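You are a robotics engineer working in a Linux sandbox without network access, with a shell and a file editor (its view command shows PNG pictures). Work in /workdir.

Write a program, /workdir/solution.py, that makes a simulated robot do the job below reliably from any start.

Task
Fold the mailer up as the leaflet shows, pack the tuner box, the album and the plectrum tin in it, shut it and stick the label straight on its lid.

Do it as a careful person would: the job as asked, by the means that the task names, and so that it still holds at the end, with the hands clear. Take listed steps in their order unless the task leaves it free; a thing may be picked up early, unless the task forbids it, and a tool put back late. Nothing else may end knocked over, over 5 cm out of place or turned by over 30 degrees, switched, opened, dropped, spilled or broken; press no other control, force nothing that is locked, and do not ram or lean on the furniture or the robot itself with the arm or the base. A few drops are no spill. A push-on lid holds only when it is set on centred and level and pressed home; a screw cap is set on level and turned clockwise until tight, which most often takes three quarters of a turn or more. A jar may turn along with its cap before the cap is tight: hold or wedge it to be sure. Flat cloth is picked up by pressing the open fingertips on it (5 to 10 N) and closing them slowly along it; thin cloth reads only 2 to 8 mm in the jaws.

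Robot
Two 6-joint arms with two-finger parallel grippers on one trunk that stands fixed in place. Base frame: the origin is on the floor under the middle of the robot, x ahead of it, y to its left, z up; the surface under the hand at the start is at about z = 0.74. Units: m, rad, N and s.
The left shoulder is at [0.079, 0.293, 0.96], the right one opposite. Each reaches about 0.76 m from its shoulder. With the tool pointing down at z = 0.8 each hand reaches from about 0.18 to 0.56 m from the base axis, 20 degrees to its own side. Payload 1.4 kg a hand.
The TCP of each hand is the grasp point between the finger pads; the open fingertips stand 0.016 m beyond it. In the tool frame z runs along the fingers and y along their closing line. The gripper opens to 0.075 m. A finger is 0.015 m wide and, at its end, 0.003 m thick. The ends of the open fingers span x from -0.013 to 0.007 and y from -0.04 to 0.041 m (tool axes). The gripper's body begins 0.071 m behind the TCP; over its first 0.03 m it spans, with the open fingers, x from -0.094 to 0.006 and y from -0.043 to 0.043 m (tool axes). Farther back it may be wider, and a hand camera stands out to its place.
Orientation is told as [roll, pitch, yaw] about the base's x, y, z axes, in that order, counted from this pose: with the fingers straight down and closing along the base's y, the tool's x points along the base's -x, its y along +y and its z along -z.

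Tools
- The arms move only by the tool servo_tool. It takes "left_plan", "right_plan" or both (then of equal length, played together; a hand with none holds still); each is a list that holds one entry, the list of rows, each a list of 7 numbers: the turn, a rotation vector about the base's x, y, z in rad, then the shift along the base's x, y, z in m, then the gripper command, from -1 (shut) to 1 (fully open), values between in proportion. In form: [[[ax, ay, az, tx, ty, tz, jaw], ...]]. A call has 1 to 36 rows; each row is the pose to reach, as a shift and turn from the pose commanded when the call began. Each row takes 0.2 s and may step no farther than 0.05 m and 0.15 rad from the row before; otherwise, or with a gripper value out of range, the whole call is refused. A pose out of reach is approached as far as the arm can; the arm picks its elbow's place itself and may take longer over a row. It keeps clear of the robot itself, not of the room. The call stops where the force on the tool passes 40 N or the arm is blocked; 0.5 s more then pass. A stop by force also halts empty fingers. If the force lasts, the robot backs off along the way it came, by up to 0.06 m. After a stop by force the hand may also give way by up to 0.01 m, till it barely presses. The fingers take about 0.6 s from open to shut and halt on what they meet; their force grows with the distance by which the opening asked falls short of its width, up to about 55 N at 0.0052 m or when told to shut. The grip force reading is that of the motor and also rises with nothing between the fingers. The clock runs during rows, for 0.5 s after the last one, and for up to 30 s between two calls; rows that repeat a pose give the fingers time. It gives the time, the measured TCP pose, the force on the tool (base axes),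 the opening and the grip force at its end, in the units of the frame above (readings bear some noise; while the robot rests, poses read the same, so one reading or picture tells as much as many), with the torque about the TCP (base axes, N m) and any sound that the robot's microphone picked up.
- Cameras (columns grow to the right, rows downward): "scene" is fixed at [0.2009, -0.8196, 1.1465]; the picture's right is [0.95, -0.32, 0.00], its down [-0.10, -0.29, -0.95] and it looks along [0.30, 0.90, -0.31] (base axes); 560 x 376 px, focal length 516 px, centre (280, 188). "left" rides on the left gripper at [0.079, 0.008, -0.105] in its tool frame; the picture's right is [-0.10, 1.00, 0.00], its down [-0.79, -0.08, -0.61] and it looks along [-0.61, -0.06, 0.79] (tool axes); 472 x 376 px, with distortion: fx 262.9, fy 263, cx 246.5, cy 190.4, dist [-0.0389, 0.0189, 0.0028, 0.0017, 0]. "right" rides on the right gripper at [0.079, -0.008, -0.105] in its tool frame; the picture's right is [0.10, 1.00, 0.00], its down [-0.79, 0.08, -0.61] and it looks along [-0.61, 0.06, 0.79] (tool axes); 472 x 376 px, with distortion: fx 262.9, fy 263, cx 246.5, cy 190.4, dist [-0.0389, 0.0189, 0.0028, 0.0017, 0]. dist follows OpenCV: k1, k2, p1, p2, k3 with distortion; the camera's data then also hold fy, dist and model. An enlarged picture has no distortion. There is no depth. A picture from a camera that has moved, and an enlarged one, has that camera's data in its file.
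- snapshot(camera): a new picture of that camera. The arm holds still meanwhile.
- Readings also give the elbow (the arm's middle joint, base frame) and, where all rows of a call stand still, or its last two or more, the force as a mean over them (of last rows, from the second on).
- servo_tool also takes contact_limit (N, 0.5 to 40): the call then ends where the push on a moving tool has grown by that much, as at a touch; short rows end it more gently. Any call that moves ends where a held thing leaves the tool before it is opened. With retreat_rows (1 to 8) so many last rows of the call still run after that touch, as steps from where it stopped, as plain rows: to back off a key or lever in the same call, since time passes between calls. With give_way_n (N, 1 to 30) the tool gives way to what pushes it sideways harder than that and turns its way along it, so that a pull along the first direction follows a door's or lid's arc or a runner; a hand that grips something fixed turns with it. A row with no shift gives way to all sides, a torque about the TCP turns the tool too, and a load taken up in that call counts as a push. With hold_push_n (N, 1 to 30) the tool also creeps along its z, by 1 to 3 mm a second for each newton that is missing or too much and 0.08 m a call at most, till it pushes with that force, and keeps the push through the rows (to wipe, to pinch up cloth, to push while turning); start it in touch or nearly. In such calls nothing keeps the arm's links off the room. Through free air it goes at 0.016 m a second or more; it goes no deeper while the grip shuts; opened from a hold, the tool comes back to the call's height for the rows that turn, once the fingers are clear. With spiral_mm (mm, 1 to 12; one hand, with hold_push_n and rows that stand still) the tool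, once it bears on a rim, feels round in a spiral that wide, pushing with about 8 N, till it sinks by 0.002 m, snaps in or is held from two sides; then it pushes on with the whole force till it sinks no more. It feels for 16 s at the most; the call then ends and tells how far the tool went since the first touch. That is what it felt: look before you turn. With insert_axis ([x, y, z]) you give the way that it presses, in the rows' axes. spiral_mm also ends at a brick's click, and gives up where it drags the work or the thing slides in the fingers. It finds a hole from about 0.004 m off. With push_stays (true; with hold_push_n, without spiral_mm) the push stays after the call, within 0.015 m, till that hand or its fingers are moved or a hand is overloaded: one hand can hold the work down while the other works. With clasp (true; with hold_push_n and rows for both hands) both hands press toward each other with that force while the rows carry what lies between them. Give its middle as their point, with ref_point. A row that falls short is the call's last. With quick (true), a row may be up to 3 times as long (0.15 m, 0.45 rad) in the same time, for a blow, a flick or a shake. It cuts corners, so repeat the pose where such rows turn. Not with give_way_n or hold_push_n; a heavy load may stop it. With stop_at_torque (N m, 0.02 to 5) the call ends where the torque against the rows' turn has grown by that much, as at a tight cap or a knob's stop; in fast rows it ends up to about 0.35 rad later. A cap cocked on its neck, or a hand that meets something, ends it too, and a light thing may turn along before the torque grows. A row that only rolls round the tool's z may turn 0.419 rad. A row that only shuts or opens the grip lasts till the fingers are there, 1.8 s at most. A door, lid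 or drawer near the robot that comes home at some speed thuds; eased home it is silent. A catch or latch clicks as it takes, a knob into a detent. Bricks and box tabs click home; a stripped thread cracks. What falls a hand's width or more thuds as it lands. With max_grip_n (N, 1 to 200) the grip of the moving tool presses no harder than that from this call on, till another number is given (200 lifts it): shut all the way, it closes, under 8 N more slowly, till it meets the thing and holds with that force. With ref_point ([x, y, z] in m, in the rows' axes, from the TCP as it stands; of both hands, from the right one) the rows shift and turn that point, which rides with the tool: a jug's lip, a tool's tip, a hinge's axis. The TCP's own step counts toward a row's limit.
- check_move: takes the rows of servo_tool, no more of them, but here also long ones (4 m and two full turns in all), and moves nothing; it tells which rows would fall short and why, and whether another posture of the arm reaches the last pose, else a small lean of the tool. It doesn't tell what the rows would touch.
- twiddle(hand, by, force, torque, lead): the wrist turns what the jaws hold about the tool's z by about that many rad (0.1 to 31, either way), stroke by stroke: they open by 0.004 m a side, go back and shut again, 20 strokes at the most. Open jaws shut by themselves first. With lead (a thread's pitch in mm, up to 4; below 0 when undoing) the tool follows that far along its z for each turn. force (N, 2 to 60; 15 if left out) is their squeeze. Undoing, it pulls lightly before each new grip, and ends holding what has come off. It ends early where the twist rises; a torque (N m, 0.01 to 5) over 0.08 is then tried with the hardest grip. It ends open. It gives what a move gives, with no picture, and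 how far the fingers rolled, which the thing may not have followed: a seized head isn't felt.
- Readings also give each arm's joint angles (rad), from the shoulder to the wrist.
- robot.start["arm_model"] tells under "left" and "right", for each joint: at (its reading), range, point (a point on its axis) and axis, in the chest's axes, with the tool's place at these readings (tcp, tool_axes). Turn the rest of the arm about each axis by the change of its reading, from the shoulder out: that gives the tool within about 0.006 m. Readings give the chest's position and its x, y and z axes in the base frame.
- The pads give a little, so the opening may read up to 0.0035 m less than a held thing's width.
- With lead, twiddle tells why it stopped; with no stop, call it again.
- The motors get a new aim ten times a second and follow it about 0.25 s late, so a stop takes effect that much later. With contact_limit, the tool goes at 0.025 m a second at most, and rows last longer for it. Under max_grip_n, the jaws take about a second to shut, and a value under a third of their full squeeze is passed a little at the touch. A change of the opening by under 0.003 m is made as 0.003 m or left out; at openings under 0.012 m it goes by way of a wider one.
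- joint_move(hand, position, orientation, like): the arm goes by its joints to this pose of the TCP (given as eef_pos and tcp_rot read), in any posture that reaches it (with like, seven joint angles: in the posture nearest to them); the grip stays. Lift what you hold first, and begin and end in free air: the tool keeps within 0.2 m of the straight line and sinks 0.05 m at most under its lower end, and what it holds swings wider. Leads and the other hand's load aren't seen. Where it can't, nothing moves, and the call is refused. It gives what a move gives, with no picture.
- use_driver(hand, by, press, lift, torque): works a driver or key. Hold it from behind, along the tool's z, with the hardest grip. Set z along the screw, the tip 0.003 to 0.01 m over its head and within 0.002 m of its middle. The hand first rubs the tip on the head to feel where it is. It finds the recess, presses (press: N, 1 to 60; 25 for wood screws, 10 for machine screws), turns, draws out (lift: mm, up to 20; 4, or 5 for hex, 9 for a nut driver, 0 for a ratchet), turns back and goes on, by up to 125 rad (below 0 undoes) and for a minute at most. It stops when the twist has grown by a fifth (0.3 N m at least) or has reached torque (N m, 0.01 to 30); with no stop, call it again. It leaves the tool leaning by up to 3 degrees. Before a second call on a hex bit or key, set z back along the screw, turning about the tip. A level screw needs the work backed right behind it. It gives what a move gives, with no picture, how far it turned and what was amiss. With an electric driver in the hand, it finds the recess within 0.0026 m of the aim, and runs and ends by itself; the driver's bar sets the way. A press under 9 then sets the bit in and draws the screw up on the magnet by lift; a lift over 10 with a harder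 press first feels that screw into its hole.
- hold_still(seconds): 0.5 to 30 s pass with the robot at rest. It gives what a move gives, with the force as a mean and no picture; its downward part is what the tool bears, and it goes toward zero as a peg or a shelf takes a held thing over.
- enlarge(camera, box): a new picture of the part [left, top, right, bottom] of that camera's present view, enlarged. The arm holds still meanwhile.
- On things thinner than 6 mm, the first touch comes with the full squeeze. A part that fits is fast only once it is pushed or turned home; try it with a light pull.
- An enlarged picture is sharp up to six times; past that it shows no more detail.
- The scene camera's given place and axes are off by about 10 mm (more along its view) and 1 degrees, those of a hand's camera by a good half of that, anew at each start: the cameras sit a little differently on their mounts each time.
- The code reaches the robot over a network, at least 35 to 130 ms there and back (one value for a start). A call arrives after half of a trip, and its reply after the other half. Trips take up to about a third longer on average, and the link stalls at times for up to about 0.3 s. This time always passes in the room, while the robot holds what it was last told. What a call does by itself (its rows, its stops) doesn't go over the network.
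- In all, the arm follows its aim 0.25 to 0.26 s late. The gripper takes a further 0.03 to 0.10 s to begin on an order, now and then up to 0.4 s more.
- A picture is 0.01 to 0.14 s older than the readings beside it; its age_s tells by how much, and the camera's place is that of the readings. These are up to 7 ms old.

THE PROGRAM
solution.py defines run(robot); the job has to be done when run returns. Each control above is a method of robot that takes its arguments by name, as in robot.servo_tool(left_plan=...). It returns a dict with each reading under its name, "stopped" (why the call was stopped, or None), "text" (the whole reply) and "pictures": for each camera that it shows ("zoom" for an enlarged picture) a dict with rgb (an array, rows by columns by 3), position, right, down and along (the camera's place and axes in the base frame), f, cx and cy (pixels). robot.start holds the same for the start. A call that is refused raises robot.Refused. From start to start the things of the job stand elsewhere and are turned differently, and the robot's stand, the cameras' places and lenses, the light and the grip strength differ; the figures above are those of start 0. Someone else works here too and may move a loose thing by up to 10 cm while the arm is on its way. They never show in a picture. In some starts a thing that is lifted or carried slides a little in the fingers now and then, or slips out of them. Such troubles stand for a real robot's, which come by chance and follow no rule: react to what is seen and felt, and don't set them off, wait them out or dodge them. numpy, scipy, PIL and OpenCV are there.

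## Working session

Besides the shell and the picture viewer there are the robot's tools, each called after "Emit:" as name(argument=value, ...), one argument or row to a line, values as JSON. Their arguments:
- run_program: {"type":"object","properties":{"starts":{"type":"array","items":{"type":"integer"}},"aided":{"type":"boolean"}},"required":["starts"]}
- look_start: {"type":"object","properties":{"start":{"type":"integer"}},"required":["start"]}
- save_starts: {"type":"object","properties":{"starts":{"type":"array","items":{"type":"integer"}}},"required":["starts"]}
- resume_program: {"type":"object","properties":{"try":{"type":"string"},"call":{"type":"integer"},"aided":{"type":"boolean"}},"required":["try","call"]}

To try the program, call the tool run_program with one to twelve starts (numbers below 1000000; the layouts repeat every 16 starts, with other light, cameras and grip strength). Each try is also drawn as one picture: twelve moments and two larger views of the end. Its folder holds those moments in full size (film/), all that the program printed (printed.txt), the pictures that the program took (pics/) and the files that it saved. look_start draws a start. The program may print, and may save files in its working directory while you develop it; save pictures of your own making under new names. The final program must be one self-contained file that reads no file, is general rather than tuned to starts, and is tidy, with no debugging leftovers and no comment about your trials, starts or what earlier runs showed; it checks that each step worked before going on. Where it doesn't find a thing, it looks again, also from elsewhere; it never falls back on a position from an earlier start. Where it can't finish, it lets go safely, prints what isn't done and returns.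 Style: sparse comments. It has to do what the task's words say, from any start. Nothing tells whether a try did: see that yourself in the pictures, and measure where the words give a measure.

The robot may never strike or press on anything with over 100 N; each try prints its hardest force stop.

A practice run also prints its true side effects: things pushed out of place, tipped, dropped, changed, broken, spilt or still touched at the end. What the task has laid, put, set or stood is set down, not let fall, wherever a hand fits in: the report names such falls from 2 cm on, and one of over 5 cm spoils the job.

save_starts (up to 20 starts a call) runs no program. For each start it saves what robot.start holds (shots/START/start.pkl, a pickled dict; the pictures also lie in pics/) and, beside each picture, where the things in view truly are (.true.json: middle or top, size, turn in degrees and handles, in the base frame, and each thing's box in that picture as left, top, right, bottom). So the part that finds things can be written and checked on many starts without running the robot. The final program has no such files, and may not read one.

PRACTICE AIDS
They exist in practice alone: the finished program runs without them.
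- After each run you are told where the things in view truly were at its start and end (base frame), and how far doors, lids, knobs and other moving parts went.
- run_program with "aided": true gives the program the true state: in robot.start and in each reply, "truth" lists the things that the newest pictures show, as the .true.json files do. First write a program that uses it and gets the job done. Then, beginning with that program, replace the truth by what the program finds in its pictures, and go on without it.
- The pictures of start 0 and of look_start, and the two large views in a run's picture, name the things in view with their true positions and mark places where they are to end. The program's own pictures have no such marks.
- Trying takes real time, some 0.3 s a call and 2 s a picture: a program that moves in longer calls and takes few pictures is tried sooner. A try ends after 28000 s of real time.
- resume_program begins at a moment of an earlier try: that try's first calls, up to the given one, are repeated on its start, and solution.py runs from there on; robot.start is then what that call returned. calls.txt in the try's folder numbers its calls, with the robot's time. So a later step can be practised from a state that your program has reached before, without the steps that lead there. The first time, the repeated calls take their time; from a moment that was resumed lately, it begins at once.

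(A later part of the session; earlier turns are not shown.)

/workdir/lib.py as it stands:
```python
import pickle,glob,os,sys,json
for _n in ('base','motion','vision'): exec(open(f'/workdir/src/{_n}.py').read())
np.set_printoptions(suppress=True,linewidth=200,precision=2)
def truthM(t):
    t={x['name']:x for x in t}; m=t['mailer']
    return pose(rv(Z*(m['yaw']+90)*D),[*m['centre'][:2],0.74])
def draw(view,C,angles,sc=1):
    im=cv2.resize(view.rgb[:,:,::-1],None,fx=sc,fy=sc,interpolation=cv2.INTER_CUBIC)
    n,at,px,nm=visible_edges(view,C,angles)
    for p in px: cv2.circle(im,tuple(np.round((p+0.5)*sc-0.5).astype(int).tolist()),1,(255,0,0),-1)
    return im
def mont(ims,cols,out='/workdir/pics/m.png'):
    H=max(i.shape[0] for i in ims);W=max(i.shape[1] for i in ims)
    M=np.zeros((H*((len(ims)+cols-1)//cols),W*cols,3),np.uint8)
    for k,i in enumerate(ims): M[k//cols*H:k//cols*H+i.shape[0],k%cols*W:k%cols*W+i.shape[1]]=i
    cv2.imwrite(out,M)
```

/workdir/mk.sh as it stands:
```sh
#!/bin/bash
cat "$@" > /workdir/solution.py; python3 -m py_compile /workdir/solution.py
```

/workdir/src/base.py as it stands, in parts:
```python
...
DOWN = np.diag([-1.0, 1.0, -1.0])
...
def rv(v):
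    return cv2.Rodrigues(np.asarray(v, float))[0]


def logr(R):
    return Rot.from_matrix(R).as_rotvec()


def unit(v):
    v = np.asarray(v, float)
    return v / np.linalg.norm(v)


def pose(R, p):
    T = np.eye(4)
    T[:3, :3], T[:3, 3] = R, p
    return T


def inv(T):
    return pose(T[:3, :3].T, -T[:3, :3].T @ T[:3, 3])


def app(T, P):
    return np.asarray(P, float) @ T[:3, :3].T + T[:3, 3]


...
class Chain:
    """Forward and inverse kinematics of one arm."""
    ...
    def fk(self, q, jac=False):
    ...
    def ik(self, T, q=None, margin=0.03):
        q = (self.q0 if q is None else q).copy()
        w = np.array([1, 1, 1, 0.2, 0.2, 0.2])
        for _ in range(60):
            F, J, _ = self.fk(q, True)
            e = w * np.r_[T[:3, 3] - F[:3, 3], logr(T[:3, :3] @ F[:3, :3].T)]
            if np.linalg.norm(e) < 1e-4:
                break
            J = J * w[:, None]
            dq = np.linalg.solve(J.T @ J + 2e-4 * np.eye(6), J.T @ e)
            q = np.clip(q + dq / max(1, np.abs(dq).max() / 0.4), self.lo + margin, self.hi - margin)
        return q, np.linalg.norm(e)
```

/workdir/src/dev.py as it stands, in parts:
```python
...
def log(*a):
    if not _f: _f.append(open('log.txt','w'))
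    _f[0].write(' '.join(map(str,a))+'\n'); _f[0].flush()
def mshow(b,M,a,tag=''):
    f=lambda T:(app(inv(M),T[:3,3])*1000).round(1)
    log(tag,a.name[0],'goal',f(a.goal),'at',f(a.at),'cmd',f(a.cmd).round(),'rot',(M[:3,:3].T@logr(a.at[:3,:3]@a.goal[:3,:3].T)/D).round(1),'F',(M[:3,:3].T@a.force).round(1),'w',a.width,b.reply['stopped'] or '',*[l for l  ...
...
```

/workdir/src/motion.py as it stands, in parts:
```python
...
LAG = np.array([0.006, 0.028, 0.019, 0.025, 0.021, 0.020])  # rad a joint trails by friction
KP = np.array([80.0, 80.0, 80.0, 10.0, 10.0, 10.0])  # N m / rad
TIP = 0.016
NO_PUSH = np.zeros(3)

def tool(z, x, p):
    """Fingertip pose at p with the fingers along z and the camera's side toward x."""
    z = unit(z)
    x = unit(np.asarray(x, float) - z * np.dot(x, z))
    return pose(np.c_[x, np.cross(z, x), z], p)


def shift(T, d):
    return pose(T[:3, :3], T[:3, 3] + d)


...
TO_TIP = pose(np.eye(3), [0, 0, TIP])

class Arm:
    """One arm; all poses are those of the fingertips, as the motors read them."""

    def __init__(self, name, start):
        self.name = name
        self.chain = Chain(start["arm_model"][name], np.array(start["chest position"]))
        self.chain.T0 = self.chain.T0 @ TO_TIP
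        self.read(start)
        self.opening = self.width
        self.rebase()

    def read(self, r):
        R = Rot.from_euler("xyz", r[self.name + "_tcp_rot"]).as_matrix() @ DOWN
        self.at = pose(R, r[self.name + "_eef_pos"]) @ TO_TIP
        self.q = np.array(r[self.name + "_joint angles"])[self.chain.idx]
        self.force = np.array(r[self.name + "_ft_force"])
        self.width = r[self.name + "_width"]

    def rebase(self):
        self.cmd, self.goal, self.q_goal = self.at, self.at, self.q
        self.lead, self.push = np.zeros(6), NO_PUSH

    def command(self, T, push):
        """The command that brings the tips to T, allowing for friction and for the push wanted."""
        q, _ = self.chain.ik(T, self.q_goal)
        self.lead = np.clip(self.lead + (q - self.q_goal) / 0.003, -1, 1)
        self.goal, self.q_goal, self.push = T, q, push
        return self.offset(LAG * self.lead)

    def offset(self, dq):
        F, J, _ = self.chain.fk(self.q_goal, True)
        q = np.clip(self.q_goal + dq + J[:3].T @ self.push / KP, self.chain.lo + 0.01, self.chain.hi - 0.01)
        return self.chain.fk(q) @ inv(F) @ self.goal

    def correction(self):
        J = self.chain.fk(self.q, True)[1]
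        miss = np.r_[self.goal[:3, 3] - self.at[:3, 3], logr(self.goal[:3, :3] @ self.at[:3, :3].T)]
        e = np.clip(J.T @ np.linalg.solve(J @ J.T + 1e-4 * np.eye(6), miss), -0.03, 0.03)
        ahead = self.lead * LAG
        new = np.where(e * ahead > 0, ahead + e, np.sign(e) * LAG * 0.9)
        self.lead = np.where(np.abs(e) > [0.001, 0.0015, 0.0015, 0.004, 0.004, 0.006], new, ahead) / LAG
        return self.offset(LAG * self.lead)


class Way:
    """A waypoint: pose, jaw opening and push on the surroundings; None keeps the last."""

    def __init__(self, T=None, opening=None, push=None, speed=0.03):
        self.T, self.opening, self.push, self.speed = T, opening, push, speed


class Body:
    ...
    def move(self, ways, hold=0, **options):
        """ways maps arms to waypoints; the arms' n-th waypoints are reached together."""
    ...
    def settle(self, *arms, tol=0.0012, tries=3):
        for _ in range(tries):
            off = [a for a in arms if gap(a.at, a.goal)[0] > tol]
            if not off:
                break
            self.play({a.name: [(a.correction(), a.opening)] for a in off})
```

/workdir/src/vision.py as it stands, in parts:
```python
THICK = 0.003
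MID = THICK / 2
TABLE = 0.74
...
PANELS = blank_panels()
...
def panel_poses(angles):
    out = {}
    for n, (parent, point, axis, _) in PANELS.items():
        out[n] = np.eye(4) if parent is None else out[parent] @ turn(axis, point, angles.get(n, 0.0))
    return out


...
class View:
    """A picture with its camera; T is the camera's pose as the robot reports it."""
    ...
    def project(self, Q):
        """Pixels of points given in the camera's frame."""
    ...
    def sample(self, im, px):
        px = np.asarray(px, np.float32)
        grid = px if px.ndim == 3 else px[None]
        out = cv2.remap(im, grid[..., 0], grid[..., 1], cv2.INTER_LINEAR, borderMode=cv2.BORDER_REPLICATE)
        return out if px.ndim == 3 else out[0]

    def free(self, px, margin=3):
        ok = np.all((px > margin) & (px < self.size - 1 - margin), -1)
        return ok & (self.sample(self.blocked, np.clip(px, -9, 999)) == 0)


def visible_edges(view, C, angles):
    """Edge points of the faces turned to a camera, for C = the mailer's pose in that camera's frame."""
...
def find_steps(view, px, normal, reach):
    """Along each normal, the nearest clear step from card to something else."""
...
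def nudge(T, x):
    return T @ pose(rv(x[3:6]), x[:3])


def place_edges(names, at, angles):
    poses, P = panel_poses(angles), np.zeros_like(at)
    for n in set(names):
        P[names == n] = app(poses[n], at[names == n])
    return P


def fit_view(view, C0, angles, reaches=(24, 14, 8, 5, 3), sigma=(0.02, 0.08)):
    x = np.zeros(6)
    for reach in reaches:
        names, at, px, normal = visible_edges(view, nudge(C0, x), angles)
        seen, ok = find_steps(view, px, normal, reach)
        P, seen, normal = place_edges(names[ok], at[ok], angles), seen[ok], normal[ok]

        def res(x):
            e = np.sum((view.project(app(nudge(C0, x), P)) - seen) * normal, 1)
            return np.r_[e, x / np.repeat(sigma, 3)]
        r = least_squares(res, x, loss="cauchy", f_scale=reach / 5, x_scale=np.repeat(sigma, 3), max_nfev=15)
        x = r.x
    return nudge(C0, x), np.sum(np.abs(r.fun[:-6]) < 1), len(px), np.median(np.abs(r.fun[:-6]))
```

View /workdir/pics/m.png

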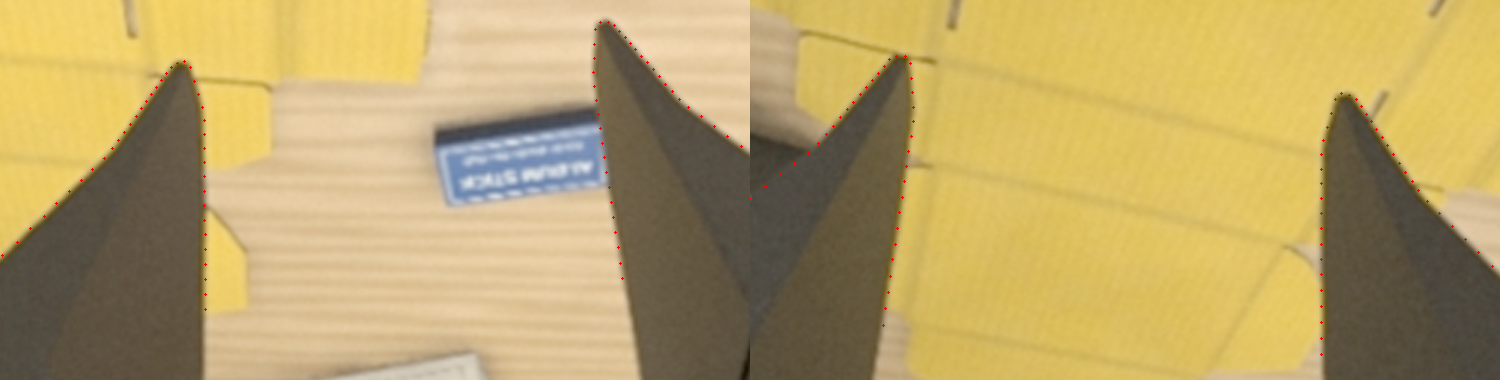

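```bash
cd /workdir; python3 - <<'E'
s=open('src/motion.py').read()
a=s.index('class Arm:'); e=s.index('class Way:')
s=s[:a]+'''class Arm:
    """One arm. Poses are those of the fingertips; at and goal are true ones, cmd is the motors' own."""

    def __init__(self, name, start):
        self.name = name
        self.side = 1 if name == "left" else -1
        self.chain = Chain(start["arm_model"][name], np.array(start["chest position"]))
        self.chain.T0 = self.chain.T0 @ TO_TIP
        self.zero = np.zeros(6)  # joint zero errors
        self.mount = np.zeros(6)  # camera mount error
        self.lead = np.zeros(6)  # how far each joint's friction is taken up, -1 to 1
        self.read(start)
        self.opening = self.width
        self.rebase()

    def bend(self, q, lead):
        """What sag and backlash add to the joint readings."""
        T, J, p = self.chain.fk(q, True)
        masses = [(1.0, (p[2] + p[3]) / 2, 3), (0.5, p[4], 4), (0.4, p[5], 5), (0.7, app(T, [-0.04, 0, -0.12]), 6)]
        load = [sum(m * 9.8 * np.cross(c - p[j], -Z) @ J[3:, j] for m, c, k in masses if k > j) for j in range(6)]
        return SAG * load - LASH * np.clip(lead, -1, 1)

    def read(self, r):
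        R = Rot.from_euler("xyz", r[self.name + "_tcp_rot"]).as_matrix() @ DOWN
        self.reported = pose(R, r[self.name + "_eef_pos"]) @ TO_TIP
        q = np.array(r[self.name + "_joint angles"])[self.chain.idx]
        self.q_motor = self.chain.ik(self.reported, q, 0)[0]
        self.q = self.q_motor + self.zero + self.bend(self.q_motor, self.lead)
        self.at = self.chain.fk(self.q)
        self.force = np.array(r[self.name + "_ft_force"])
        self.width = r[self.name + "_width"]

    def rebase(self):
        self.cmd, self.goal, self.q_goal = self.reported, self.at, self.q
        self.lead, self.push = np.zeros(6), NO_PUSH

    def rest(self, keep_turn=True):
        """Takes the place where the tips have met something as the goal."""
        self.goal = pose((self.goal if keep_turn else self.at)[:3, :3], self.at[:3, 3])
        self.q_goal, self.lead = self.chain.ik(self.goal, self.q)[0], np.zeros(6)

    def command(self, T, push):
        """The command that brings the tips to T, allowing for friction and for the push wanted."""
        q, _ = self.chain.ik(T, self.q_goal)
        self.lead = np.clip(self.lead + (q - self.q_goal) / 0.003, -1, 1)
        self.goal, self.q_goal, self.push = T, q, push
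        return self.aim()

    def aim(self):
        J = self.chain.fk(self.q_goal, True)[1]
        q = self.q_goal - self.zero - self.bend(self.q_goal, self.lead) + LAG * self.lead + J[:3].T @ self.push / KP
        return self.chain.fk(np.clip(q, self.chain.lo + 0.015, self.chain.hi - 0.015))

    def correction(self):
        e = np.clip(self.q_goal - self.q, -0.03, 0.03)
        ahead = self.lead * LAG
        new = np.where(e * ahead > 0, ahead + e, np.sign(e) * LAG * 0.8)
        self.lead = np.where(np.abs(e) > [0.0012, 0.002, 0.002, 0.004, 0.004, 0.008], new, ahead) / LAG
        return self.aim()

    def solids(self, q=None, width=None):
        """Convex pieces that make up the hand, then those of the arm."""
        T, _, p = self.chain.fk(self.q if q is None else q, True)
        hand = [app(T, s) for s in hand_solids(self.width if width is None else width)]
        motor = p[4] + 0.055 * np.cross(p[4] - p[3], Z * 0) + 0.05 * unit(p[4] - p[5])
        links = [(p[0] - 0.03 * Z, p[1], 0.05), (p[1], p[2], 0.045), (p[2], p[3], 0.045), (p[3], p[4], 0.042), (p[4], p[5], 0.04)]
        return hand, [np.vstack([a + r * BALL, b + r * BALL]) for a, b, r in links]


def slab(x0, x1, y0, y1, z):
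    return [(x, y, z) for x in (x0, x1) for y in (y0, y1)]


BALL = np.array([unit(p) for p in np.ndindex(3, 3, 3) - np.ones(3) if any(p)]) if False else np.array(
    [unit(np.subtract(p, 1)) for p in np.ndindex(3, 3, 3) if p != (1, 1, 1)])
FINGER = [(0, -0.006, 0.003), (-0.027, -0.031, 0.008), (-0.051, -0.052, 0.018), (-0.067, -0.094, 0.026), (-0.085, -0.094, 0.029)]


def hand_solids(width):
    out = []
    for s in (-1, 1):
        cuts = [slab(x, 0.006, s * width / 2, s * (width / 2 + t), z) for z, x, t in FINGER]
        out += [a + b for a, b in zip(cuts, cuts[1:])]
    half = max(0.046, width / 2 + 0.03)
    out.append(slab(-0.098, 0.006, -half, half, -0.085) + slab(-0.098, 0.006, -0.046, 0.046, -0.11))
    out.append(slab(-0.095, -0.014, -0.03, 0.03, -0.11) + slab(-0.075, -0.014, -0.03, 0.03, -0.17))
    out.append(slab(-0.02, 0.11, -0.02, 0.02, -0.115) + slab(-0.02, 0.11, -0.02, 0.02, -0.15))
    return [np.array(s) for s in out]


'''+s[e:]
s=s.replace("        motor = p[4] + 0.055 * np.cross(p[4] - p[3], Z * 0) + 0.05 * unit(p[4] - p[5])\n","")
s=s.replace('''np.array([unit(p) for p in np.ndindex(3, 3, 3) - np.ones(3) if any(p)]) if False else np.array(
    [unit''','np.array([unit')
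s=s.replace("TIP = 0.016\n","SAG = np.array([0, 0, 0.14, 0.33, 0.06, 0]) * D  # rad / N m\nLASH = np.array([0.13, 0.1, 0.06, 0.1, 0.12, 0.25]) * D\nTIP = 0.016\n")
open('src/motion.py','w').write(s)

s=open('src/base.py').read()
s=s.replace("< 1e-4:","< 2e-5:").replace("2e-4 * np.eye(6)","(1e-5 + 0.02 * np.linalg.norm(e)) * np.eye(6)")
open('src/base.py','w').write(s)

s=open('src/vision.py').read()
a=s.index('def fit_view')
s=s[:a]+'''def fit_view(view, C0, angles, reaches=(24, 14, 8, 5, 3), sigma=(0.02, 0.08)):
    """The mailer's pose in one camera's frame, its covariance and the share of edges found."""
    x, scale = np.zeros(6), np.repeat(sigma, 3)
    for reach in reaches:
        names, at, px, normal = visible_edges(view, nudge(C0, x), angles)
        if len(px) < 30:
            return C0, np.diag(scale ** 2), 0.0
        seen, ok = find_steps(view, px, normal, reach)
        P, seen, normal = place_edges(names[ok], at[ok], angles), seen[ok], normal[ok]

        def res(x):
            return np.r_[np.sum((view.project(app(nudge(C0, x), P)) - seen) * normal, 1), x / scale]
        r = least_squares(res, x, loss="cauchy", f_scale=reach / 5, x_scale=scale, max_nfev=15)
        x = r.x
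    return nudge(C0, x), 4 * np.linalg.inv(r.jac.T @ r.jac + np.diag(scale ** -2.0)), np.sum(np.abs(r.fun[:-6]) < 1) / len(px)


def card_mask(view):
    r, g, b = np.moveaxis(view.im, 2, 0)
    warm = (r > 60) & (r > 0.9 * g) & (g > 0.55 * r) & (b < 0.8 * g) & (view.blocked == 0)
    if warm.sum() < 500:
        return warm, warm
    ratio = np.clip(b / (g + 1), 0, 1)
    cut = cv2.threshold((ratio[warm] * 255).astype(np.uint8), 0, 1, cv2.THRESH_OTSU)[0] / 255
    card = warm & (ratio < np.clip(cut, 0.3, 0.52))
    return card, warm & ~card


def find_blank(view, step=0.004):
    """Coarse pose of the flat blank on the table, by matching its shape against the yellow."""
    x, y = np.meshgrid(np.arange(-0.1, 1.05, step), np.arange(-0.7, 0.6, step), indexing="ij")
    Q = app(inv(view.T), np.stack([x, y, 0 * x + TABLE + THICK], -1))
    px = view.project(Q)
    card, table = card_mask(view)
    seen = view.free(px) & (Q[..., 2] > 0.05) & (np.linalg.norm(Q[..., :2], axis=-1) < 1.3 * Q[..., 2])
    votes = (view.sample(card.astype(np.float32) - table, px) * seen).astype(np.float32)
    n, best = int(0.34 / step), (-np.inf, None)
    for yaw in np.arange(-60, 61, 3) * D:
        R, shape = rv(Z * yaw), np.zeros((2 * n + 1, 2 * n + 1), np.float32)
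        for p in PANELS.values():
            cv2.fillPoly(shape, [np.round(((p[3] @ R[:2, :2].T)[:, ::-1] / step + n) * 16).astype(np.int32)], 1, shift=4)
        score = cv2.matchTemplate(votes, shape, cv2.TM_CCORR)
        i, j = np.unravel_index(score.argmax(), score.shape)
        if score[i, j] > best[0]:
            best = score[i, j], pose(R, [x[i + n, 0], y[0, j + n], TABLE])
    return best[1]


FINGER_OUTLINE = np.array([[5.6, 18.5, -54], [5.3, 7.8, -27.7], [5, 3.3, -0.6], [5, 0.5, 0], [-7.3, 0.5, 0], [-32.7, 1.2, -30]]) / 1000


def finger_edges(view, camera, width, reach):
    """The fingers' silhouettes: model points, where they are seen and the normals there."""
    P, along = [], []
    for s in (-1, 1):
        W = (FINGER_OUTLINE + [0, width / 2, 0]) * [1, s, 1]
        for a, b, n in zip(W, W[1:], (10, 12, 2, 4, 14)):
            P.append(a + (b - a) * ((np.arange(n) + 0.5) / n)[:, None])
            along.append(np.tile(unit(b - a) * s, (n, 1)))
    P, along, C = np.vstack(P), np.vstack(along), inv(camera)
    px = view.project(app(C, P))
    t = view.project(app(C, P + 1e-4 * along)) - px
    normal = np.c_[-t[:, 1], t[:, 0]] / np.linalg.norm(t, axis=1)[:, None]
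    s = np.arange(-reach - 1.5, reach + 1.51, 0.5)
    y = view.sample(view.im.mean(2), px[:, None] + s[None, :, None] * normal[:, None])
    slope = y[:, 4:] - y[:, :-4]
    slope, s = slope * (slope > 0.25 * y[:, 4:]), s[2:-2]
    i, k = np.arange(len(px)), np.clip(slope.argmax(1), 1, len(s) - 2)
    a, b, c = slope[i, k - 1], slope[i, k], slope[i, k + 1]
    sub = np.clip(0.25 * (c - a) / np.maximum(2 * b - a - c, 1e-6), -0.5, 0.5)
    return P[b > 8], (px + (s[k] + sub)[:, None] * normal)[b > 8], normal[b > 8]


MOUNT_SIGMA = np.array([0.0035, 0.0035, 0.006, 0.007, 0.007, 0.007])


def fit_mount(views):
    """The hand camera's mount error, from where the open fingers appear in its pictures."""
    x = np.zeros(6)
    for reach in (16, 10, 5, 3, 2):
        found = [(v, *finger_edges(v, nudge(v.on_hand, x), v.width, reach)) for v in views]

        def res(x):
            e = [np.sum((v.project(app(inv(nudge(v.on_hand, x)), P)) - seen) * n, 1) for v, P, seen, n in found]
            return np.r_[np.concatenate(e) * 2 / np.sqrt(len(views)), x / MOUNT_SIGMA]
        x = least_squares(res, x, loss="cauchy", f_scale=reach / 2.5, x_scale=MOUNT_SIGMA).x
    return x


def block(view, solids, grow=4):
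    """Marks the pixels that these convex pieces hide."""
    mask = np.zeros_like(view.blocked)
    for S in solids:
        Q = app(inv(view.T), S)
        Q = Q[Q[:, 2] > 0.02]
        if len(Q) > 2:
            cv2.fillConvexPoly(mask, cv2.convexHull(np.clip(view.project(Q), -3000, 3000).astype(np.int32)), 1)
    view.blocked |= cv2.dilate(mask, np.ones((2 * grow + 1,) * 2, np.uint8))
'''
open('src/vision.py','w').write(s)
E
cat > src/world.py <<'E'


class Failed(Exception):
    """A step could not be done."""


STAND = np.array(slab(-0.12, 0.15, -0.42, 0.42, 0.835) + slab(-0.12, 0.15, -0.42, 0.42, 0.895))


class World(Body):
    """The robot with its cameras and what it knows of the mailer."""

    def __init__(self, robot):
        super().__init__(robot)
        self.M = None  # the mailer's floor on the table
        self.angles = {}
        self.scene_fix = np.zeros(6)
        self.scene = None

    def picture(self, camera, box=None):
        r = self.robot.snapshot(camera=camera) if box is None else self.robot.enlarge(camera=camera, box=box)
        view = View(next(iter(r["pictures"].values())))
        view.arm = self.arms.get(camera)
        view.nominal = view.T
        if view.arm:
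            view.on_hand, view.width = inv(view.arm.reported) @ view.T, view.arm.width
            view.q = view.arm.q - view.arm.zero
        self.place_view(view)
        return view

    def place_view(self, view):
        arm = view.arm
        view.T = arm.chain.fk(view.q + arm.zero) @ nudge(view.on_hand, arm.mount) if arm else nudge(view.nominal, self.scene_fix)
        view.blocked[:] = 0
        for a in self.arms.values():
            hand, links = a.solids()
            block(view, hand[:-2] if a is arm else hand + links, 5)
        if not arm:
            block(view, [STAND])

    def scene_zoom(self, points, margin=0.02):
        """An enlarged scene picture that takes in these points."""
        full = self.scene
        Q = app(inv(nudge(full.nominal, self.scene_fix)), np.array(points))
        px = full.project(Q)
        half = np.ptp(px, axis=0) / 2 + margin / Q[:, 2].mean() * full.f[0]
        half = min(max(np.max(half / full.size), 0.085), 0.5) * full.size
        mid = np.clip((px.max(0) + px.min(0)) / 2, half, full.size - half)
        if half[0] > 0.45 * full.size[0]:
            return self.picture("scene")
        return self.picture("scene", [int(v) for v in (*(mid - half), *(mid + half))])

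    def corners(self, names=PANELS):
        poses = panel_poses(self.angles)
        return np.vstack([app(self.M @ poses[n], np.c_[PANELS[n][3], np.full(len(PANELS[n][3]), MID)]) for n in names])

    def calibrate(self, sights):
        """Joint zero errors of both arms and the blank's place, from hand pictures of the flat blank."""
        M0 = self.M

        def unpack(x):
            return nudge(M0, [x[0], x[1], x[2], 0, 0, x[3]]), {self.left: x[4:10], self.right: x[10:16]}

        weights = []
        for view, C, cov in sights:
            tip = app(inv(C) @ inv(view.on_hand), [0, 0, -0.1])
            G = np.block([[np.eye(3), np.cross(np.eye(3), tip)], [np.zeros((3, 3)), np.eye(3)]])
            noise = G @ np.diag([0.0008] * 3 + [0.003] * 3) ** 2 @ G.T
            weights.append(np.linalg.cholesky(np.linalg.inv(cov + noise)).T)
        scale = np.r_[0.05, 0.05, 0.001, 0.2, [0.025] * 12, [0.004] * 6]

        def mount(arm, x):
            turned = x[16:19] if arm is self.left else x[19:22]
            m = arm.mount + np.r_[0, 0, 0, turned]
            m[:3] -= np.cross(turned, [0, 0, 0.13])
            return m

        def res(x):
            M, zero = unpack(x)
            e = []
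            for (view, C, _), W in zip(sights, weights):
                T = view.arm.chain.fk(view.q + zero[view.arm]) @ nudge(view.on_hand, mount(view.arm, x))
                E = inv(C) @ inv(T) @ M
                e.append(W @ np.r_[E[:3, 3], logr(E[:3, :3])])
            return np.r_[np.concatenate(e), x / scale]
        r = least_squares(res, np.zeros(22), loss="soft_l1", x_scale=scale)
        self.M, zero = unpack(r.x)
        return zero, {a: mount(a, r.x) for a in zero}, np.median(np.abs(r.fun[:-22]))

    def survey(self):
        """Finds the blank and calibrates the arms and cameras on it."""
        L, R = self.left, self.right
        self.scene = self.picture("scene")
        self.move({a: Way(self.home(a), 0.075) for a in (L, R)})
        sights, views = [], {L: [], R: []}
        for a in (R, L):
            self.move({a: Way(tool([-0.25, -0.25 * a.side, -1], [-1, 0.35 * a.side, 0], [0.35, 0.04 * a.side, 0.93]))})
            views[a].append(self.picture(a.name))
            view = views[a][0]
            a.mount = fit_mount(views[a])
            self.place_view(view)
            C, cov, share = fit_view(view, inv(view.T) @ find_blank(view), {})
            if share > 0.4:
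                sights.append((view, C, cov))
            self.move({a: Way(self.home(a))})
        if not sights:
            raise Failed("the blank was not found")
        M = sights[0][0].T @ sights[0][1]
        self.M = pose(rv(Z * np.arctan2(M[1, 0], M[0, 0])), [*M[:2, 3], TABLE])
        for a in (R, L):
            s = a.side
            for z, x, p in (([0.1, -0.2, -1], [-1, 0.1, 0], [0.03, 0.10, 0.10]), ([0.3, -0.3, -1], [-0.1, 1, 0], [0.0, -0.03, 0.10]),
                            ([0.5, -0.6, -1], [0.4, 1, 0], [0.1, 0.02, 0.13]), ([0, -0.7, -1], [-1, 0.2, 0], [0.06, 0.03, 0.10]),
                            ([-0.1, 0.1, -1], [-0.5, -1, 0], [0.0, 0.16, 0.11])):
                flip = [1, s, 1]
                place = app(self.M, np.multiply(p, flip))
                place[:2] = max(place[0], 0.33), s * max(s * place[1], -0.05)
                T = tool(np.multiply(z, flip), np.multiply(x, flip), place)
                if a.chain.ik(T, margin=0.08)[1] > 1e-3:
                    continue
                self.move({a: Way(T)})
                view = self.picture(a.name)
                views[a].append(view)
                C, cov, share = fit_view(view, inv(view.T) @ self.M, {})
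                if share < 0.5:
                    C, cov, share = fit_view(view, inv(view.T) @ find_blank(view), {})
                if share > 0.45:
                    sights.append((view, C, cov))
            self.move({a: Way(self.home(a))})
            a.mount = fit_mount(views[a])
        zero, mount, self.misfit = self.calibrate(sights)
        for a in (L, R):
            a.zero, a.mount = zero[a], mount[a]
            a.read(self.reply)
            a.rest()
        self.calibrate_scene()
        self.shares = len(sights)

    def calibrate_scene(self):
        view = self.scene_zoom(self.corners(), 0.04)
        best = (0, None)
        for C0 in (inv(view.T) @ self.M, inv(view.T) @ find_blank(view)):
            C, _, share = fit_view(view, C0, {}, sigma=(0.03, 0.03))
            best = max(best, (share, C), key=lambda b: b[0])
        self.scene_share = best[0]
        if best[0] > 0.3:
            E = inv(view.nominal) @ self.M @ inv(best[1])
            self.scene_fix = np.r_[E[:3, 3], logr(E[:3, :3])]

    def home(self, a):
        return tool([0, 0, -1], [-1, 0.3 * a.side, 0], [0.33, 0.27 * a.side, 0.95])
E
python3 - <<'E'
s=open('/workdir/src/dev.py').read()
s+='''
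def dump_state(b,name):
    robot=b.robot; b.robot=None
    pickle.dump(b,open(name+'.state','wb')); b.robot=robot
'''
open('/workdir/src/dev.py','w').write(s)
E
sed -i "s/('base','motion','vision')/('base','motion','vision','world')/" lib.py
cat > exp/e9.py <<'E'
def run(robot):
    b=World(robot); b.survey()
    log('M',b.M[:3,3].round(4),np.arctan2(b.M[1,0],b.M[0,0])/D-90,'misfit',b.misfit,b.shares,b.scene_share)
    for a in(b.left,b.right): log((a.zero/D).round(2),(a.mount*1000).round(1))
    log((b.scene_fix*1000).round(1))
    a=b.right
    for z,x,p in (([0,0,-1],-Y,[-0.05,-0.05,0]),([0,0.5,-1],-X,[0,-0.15,0])):
        T=b.M@tool(z,x,p)
        b.move({a:[Way(shift(T,0.1*Z),0),Way(shift(T,0.02*Z))]}); mshow(b,b.M,a); b.settle(a); mshow(b,b.M,a)
        b.move({a:Way(T,speed=0.004)}); mshow(b,b.M,a)
        v=b.picture('right'); C,cov,sh=fit_view(v,inv(v.T)@b.M,{},(8,5,3)); log('seen',sh,((inv(C)@inv(nudge(v.on_hand,a.mount)))[:3,3]*1000).round(1))
        b.move({a:Way(shift(T,0.1*Z))})
E
S="src/base.py src/motion.py src/vision.py src/world.py src/dev.py"; echo "$S" > srcs; ./mk.sh $S exp/e9.py
```

```text
(no output)
```

Emit:
run_program(
  starts=[4,13],
  aided=true,
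)

```text
start 4: the program ran to its end; ended at 69 s after 45 calls; force stops 0; side effects: none; picture: runs/013_start4/film.png
truly, at the start (base frame, m): mailer middle [0.417, 0.002, 0.741], turned -85.0 degrees; tuner box middle [0.536, 0.285, 0.749], turned -3.0 degrees; mailer inside top [0.421, 0.002, 0.743], turned -85.0 degrees; album middle [0.648, 0.322, 0.748], turned 68.0 degrees; plectrum tin middle [0.404, 0.314, 0.748], turned 26.0 degrees; label middle [0.591, -0.22, 0.815], turned -90.0 degrees; mailer right front ear middle [0.332, -0.141, 0.741], turned to -0.0 degrees (shut 90.0, open 0.0); mailer front wall middle [0.32, -0.007, 0.741], turned to 0.0 degrees (shut 90.0, open 0.0); mailer right outer wall middle [0.429, -0.138, 0.741], turned to 0.0 degrees (shut 90.0, open 0.0); mailer right wall top middle [0.432, -0.173, 0.741], turned to 0.0 degrees (shut 90.0, open 0.0); mailer right inner wall middle [0.434, -0.207, 0.741], turned to 0.0 degrees (shut 90.0, open 0.0); mailer left front ear middle [0.309, 0.128, 0.741], turned to -0.0 degrees (shut 90.0, open 0.0); mailer right back ear middle [0.525, -0.125, 0.741], turned to 0.0 degrees (shut 90.0, open 0.0); mailer back wall middle [0.515, 0.01, 0.741], turned to -0.0 degrees (shut 90.0, open 0.0); mailer left outer wall middle [0.405, 0.141, 0.741], turned to 0.0 degrees (shut 90.0, open 0.0); mailer left wall top middle [0.403, 0.176, 0.741], turned to 0.0 degrees (shut 90.0, open 0.0)
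truly, at the end (base frame, m): mailer middle [0.417, 0.002, 0.741], turned -85.0 degrees; tuner box middle [0.536, 0.285, 0.749], turned -3.0 degrees; mailer inside top [0.421, 0.002, 0.743], turned -85.0 degrees; album middle [0.648, 0.322, 0.748], turned 68.0 degrees; plectrum tin middle [0.404, 0.314, 0.748], turned 26.0 degrees; label middle [0.591, -0.22, 0.815], turned -90.0 degrees; mailer right outer wall middle [0.429, -0.138, 0.741], turned to -0.0 degrees (shut 90.0, open 0.0); mailer right wall top middle [0.432, -0.173, 0.742], turned to 0.1 degrees (shut 90.0, open 0.0); mailer right inner wall middle [0.434, -0.207, 0.742], turned to -0.0 degrees (shut 90.0, open 0.0); mailer right back ear middle [0.525, -0.125, 0.742], turned to 0.0 degrees (shut 90.0, open 0.0); mailer right front ear middle [0.332, -0.141, 0.742], turned to 0.0 degrees (shut 90.0, open 0.0); label feeder middle [0.617, -0.22, 0.777], turned -90.0 degrees; mailer back wall middle [0.515, 0.01, 0.741], turned to 0.0 degrees (shut 90.0, open 0.0); mailer front wall middle [0.32, -0.007, 0.742], turned to 0.0 degrees (shut 90.0, open 0.0); mailer right lid wing middle [0.622, -0.102, 0.742], turned to 0.0 degrees (shut 90.0, open 0.0); mailer left inner wall middle [0.4, 0.21, 0.741], turned to -0.0 degrees (shut 90.0, open 0.0)
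truly, parts that move: mailer right front ear turns from 90 (shut) to 0 (open) degrees: -0 at the start, -0 to -0 on the way, 0 at the end; mailer front wall turns from 90 (shut) to 0 (open) degrees: 0 at the start, 0 to 0 on the way, 0 at the end; mailer right outer wall turns from 90 (shut) to 0 (open) degrees: 0 at the start, 0 to 0 on the way, -0 at the end; mailer right wall top turns from 90 (shut) to 0 (open) degrees: 0 at the start, 0 to 0.1 on the way, 0.1 at the end; mailer right inner wall turns from 90 (shut) to 0 (open) degrees: 0 at the start, 0 to 0 on the way, -0 at the end; mailer left front ear turns from 90 (shut) to 0 (open) degrees: -0 at the start, -0 to -0 on the way, 0 at the end; mailer right back ear turns from 90 (shut) to 0 (open) degrees: 0 at the start, 0 to 0 on the way, 0 at the end; mailer back wall turns from 90 (shut) to 0 (open) degrees: -0 at the start, -0 to -0 on the way, 0 at the end

start 13: the program ran to its end; ended at 72 s after 45 calls; force stops 0; side effects: none; picture: runs/013_start13/film.png
truly, at the start (base frame, m): mailer middle [0.337, -0.132, 0.741], turned -63.0 degrees; tuner box middle [0.33, 0.212, 0.749], turned -102.0 degrees; mailer inside top [0.341, -0.13, 0.743], turned -63.0 degrees; album middle [0.486, 0.19, 0.748], turned 24.0 degrees; plectrum tin middle [0.23, 0.155, 0.748], turned 2.0 degrees; label middle [0.48, -0.434, 0.815], turned -84.0 degrees; mailer left back ear middle [0.361, 0.032, 0.741], turned to 0.0 degrees (shut 90.0, open 0.0); mailer left inner wall middle [0.241, 0.054, 0.741], turned to 0.0 degrees (shut 90.0, open 0.0); mailer left wall top middle [0.257, 0.024, 0.741], turned to 0.0 degrees (shut 90.0, open 0.0); mailer left outer wall middle [0.273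, -0.007, 0.741], turned to 0.0 degrees (shut 90.0, open 0.0); mailer left lid wing middle [0.456, 0.065, 0.741], turned to 0.0 degrees (shut 90.0, open 0.0); mailer front wall middle [0.25, -0.177, 0.741], turned to 0.0 degrees (shut 90.0, open 0.0); mailer left front ear middle [0.19, -0.056, 0.741], turned to -0.0 degrees (shut 90.0, open 0.0); mailer back wall middle [0.425, -0.087, 0.741], turned to -0.0 degrees (shut 90.0, open 0.0); mailer right front ear middle [0.313, -0.296, 0.741], turned to -0.0 degrees (shut 90.0, open 0.0); mailer right outer wall middle [0.402, -0.256, 0.741], turned to 0.0 degrees (shut 90.0, open 0.0)
truly, at the end (base frame, m): mailer middle [0.337, -0.132, 0.742], turned -63.0 degrees; tuner box middle [0.33, 0.212, 0.749], turned -102.0 degrees; mailer inside top [0.341, -0.13, 0.743], turned -63.0 degrees; album middle [0.486, 0.19, 0.748], turned 24.0 degrees; plectrum tin middle [0.23, 0.155, 0.748], turned 2.0 degrees; label middle [0.48, -0.434, 0.815], turned -84.0 degrees; mailer right wall top middle [0.418, -0.287, 0.742], turned to 0.0 degrees (shut 90.0, open 0.0); mailer right outer wall middle [0.402, -0.256, 0.741], turned to -0.0 degrees (shut 90.0, open 0.0); mailer right inner wall middle [0.433, -0.318, 0.742], turned to -0.0 degrees (shut 90.0, open 0.0); mailer right back ear middle [0.485, -0.207, 0.742], turned to 0.0 degrees (shut 90.0, open 0.0); mailer right front ear middle [0.313, -0.296, 0.742], turned to 0.0 degrees (shut 90.0, open 0.0); label feeder middle [0.506, -0.432, 0.777], turned -84.0 degrees; mailer back wall middle [0.425, -0.087, 0.741], turned to -0.0 degrees (shut 90.0, open 0.0); mailer front wall middle [0.25, -0.177, 0.742], turned to 0.0 degrees (shut 90.0, open 0.0); mailer right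 lid wing middle [0.567, -0.149, 0.742], turned to 0.0 degrees (shut 90.0, open 0.0); mailer lid middle [0.51, -0.043, 0.741], turned to 0.0 degrees (shut 90.0, open 0.0)
truly, parts that move: mailer left back ear turns from 90 (shut) to 0 (open) degrees: 0 at the start, 0 to 0 on the way, 0 at the end; mailer left inner wall turns from 90 (shut) to 0 (open) degrees: 0 at the start, 0 to 0 on the way, 0 at the end; mailer left wall top turns from 90 (shut) to 0 (open) degrees: 0 at the start, 0 to 0 on the way, -0 at the end; mailer left outer wall turns from 90 (shut) to 0 (open) degrees: 0 at the start, 0 to 0 on the way, 0 at the end; mailer left lid wing turns from 90 (shut) to 0 (open) degrees: 0 at the start, 0 to 0 on the way, 0 at the end; mailer front wall turns from 90 (shut) to 0 (open) degrees: 0 at the start, 0 to 0 on the way, 0 at the end; mailer left front ear turns from 90 (shut) to 0 (open) degrees: -0 at the start, -0 to -0 on the way, 0 at the end; mailer back wall turns from 90 (shut) to 0 (open) degrees: -0 at the start, -0 to -0 on the way, -0 at the end
```

```bash
cd /workdir; for r in $(ls -dt runs/*/ | head -2); do cat $r/log.txt; tail -5 $r/printed.txt; done
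```

```text
M [ 0.3297 -0.1349  0.7402] -63.335511343692055 misfit 0.48393140677250324 12 0.6437768240343348
[ 0.59  0.92 -0.61  0.02  0.26  2.78] [ 0.4  0.3 -0.3 -5.1  1.   5. ]
[-0.3  -0.35  0.5   0.4   0.3  -2.39] [  5.   -4.   -9.3   2.1 -11.7  -2.4]
[-25.3   3.2   8.    4.2   7.6  13.4]
 r goal [-50. -50.  20.] at [-60.5 -49.1  15.4] cmd [-50. -45.  10.] rot [0.2 2.2 0.6] F [ 0.2 -0.9  0.6] w 0.0 
 r goal [-50. -50.  20.] at [-50.7 -50.4  20.9] cmd [-37. -52.  32.] rot [-0.1  0.2 -0.1] F [-1.  -0.4 -1.6] w 0.0 
 r goal [-50. -50.   0.] at [-55.8 -50.2   2. ] cmd [-53. -53.  -9.] rot [-0.1  0.9 -0.2] F [-1.2  1.7  9.8] w 0.0 
seen 0.8518518518518519 [-56.  -50.1   4.4]
 r goal [  -0. -150.   20.] at [  -5.2 -147.2   18.5] cmd [   2. -144.    8.] rot [ 0.7  1.2 -0.4] F [ 0.3 -0.6  0.6] w 0.0 
 r goal [  -0. -150.   20.] at [  -1.6 -149.6   19.2] cmd [   2. -148.   31.] rot [0.3 0.2 0.4] F [ 3.2 -2.3 -1. ] w 0.0 
 r goal [  -0. -150.    0.] at [  -1.8 -149.4    2.4] cmd [  -1. -147.  -15.] rot [-0.1 -0.1  0.6] F [-0.9 -1.   4.7] w 0.0 
seen 0.6383928571428571 [  -1.9 -149.5    4. ]
M [ 0.3956 -0.0063  0.7398] -86.54071927194173 misfit 0.4800754284834511 12 0.5789473684210527
[ 1.73 -0.25  0.94  1.2   1.9   4.06] [ 5.4 -2.  -6.3  2.6 -6.6 12.8]
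[-0.69  0.09  1.09  4.26  1.36 -4.33] [ 0.5  2.6 -1.9  0.6  6.7 -3.6]
[-33.6   2.9 -11.3  17.   21.6  -0.9]
 r goal [-50. -50.  20.] at [-56.6 -54.5  16.6] cmd [-42. -24.   9.] rot [-1.3  1.3  0.6] F [-0.1 -0.4  1.3] w 0.0 
 r goal [-50. -50.  20.] at [-50.6 -50.   18.7] cmd [-32. -17.  41.] rot [-0.1  0.2 -0.2] F [ 0.3 -0.3 -1.9] w 0.0 
 r goal [-50. -50.   0.] at [-53.9 -51.3   2.7] cmd [-43. -26. -12.] rot [-0.3  0.5 -0.3] F [-1.2  0.6  3.7] w 0.0 
seen 0.8541666666666666 [-50.2 -51.4   4. ]
 r goal [  -0. -150.   20.] at [  -8.7 -150.    16.9] cmd [  20. -135.   16.] rot [ 0.2  1.9 -0.5] F [ 0.5 -0.   1.6] w 0.0 
 r goal [  -0. -150.   20.] at [  -0.2 -150.    20. ] cmd [  34. -136.   41.] rot [-0.1  0.1  0.4] F [-0.4 -0.6 -0.2] w 0.0 
 r goal [  -0. -150.    0.] at [  -4.  -150.8    0.8] cmd [  19. -138.   -9.] rot [-0.3  0.6  0.4] F [-0.1 -0.5  3.2] w 0.0 
seen 0.6303317535545023 [   0.  -149.6    4.4]
```

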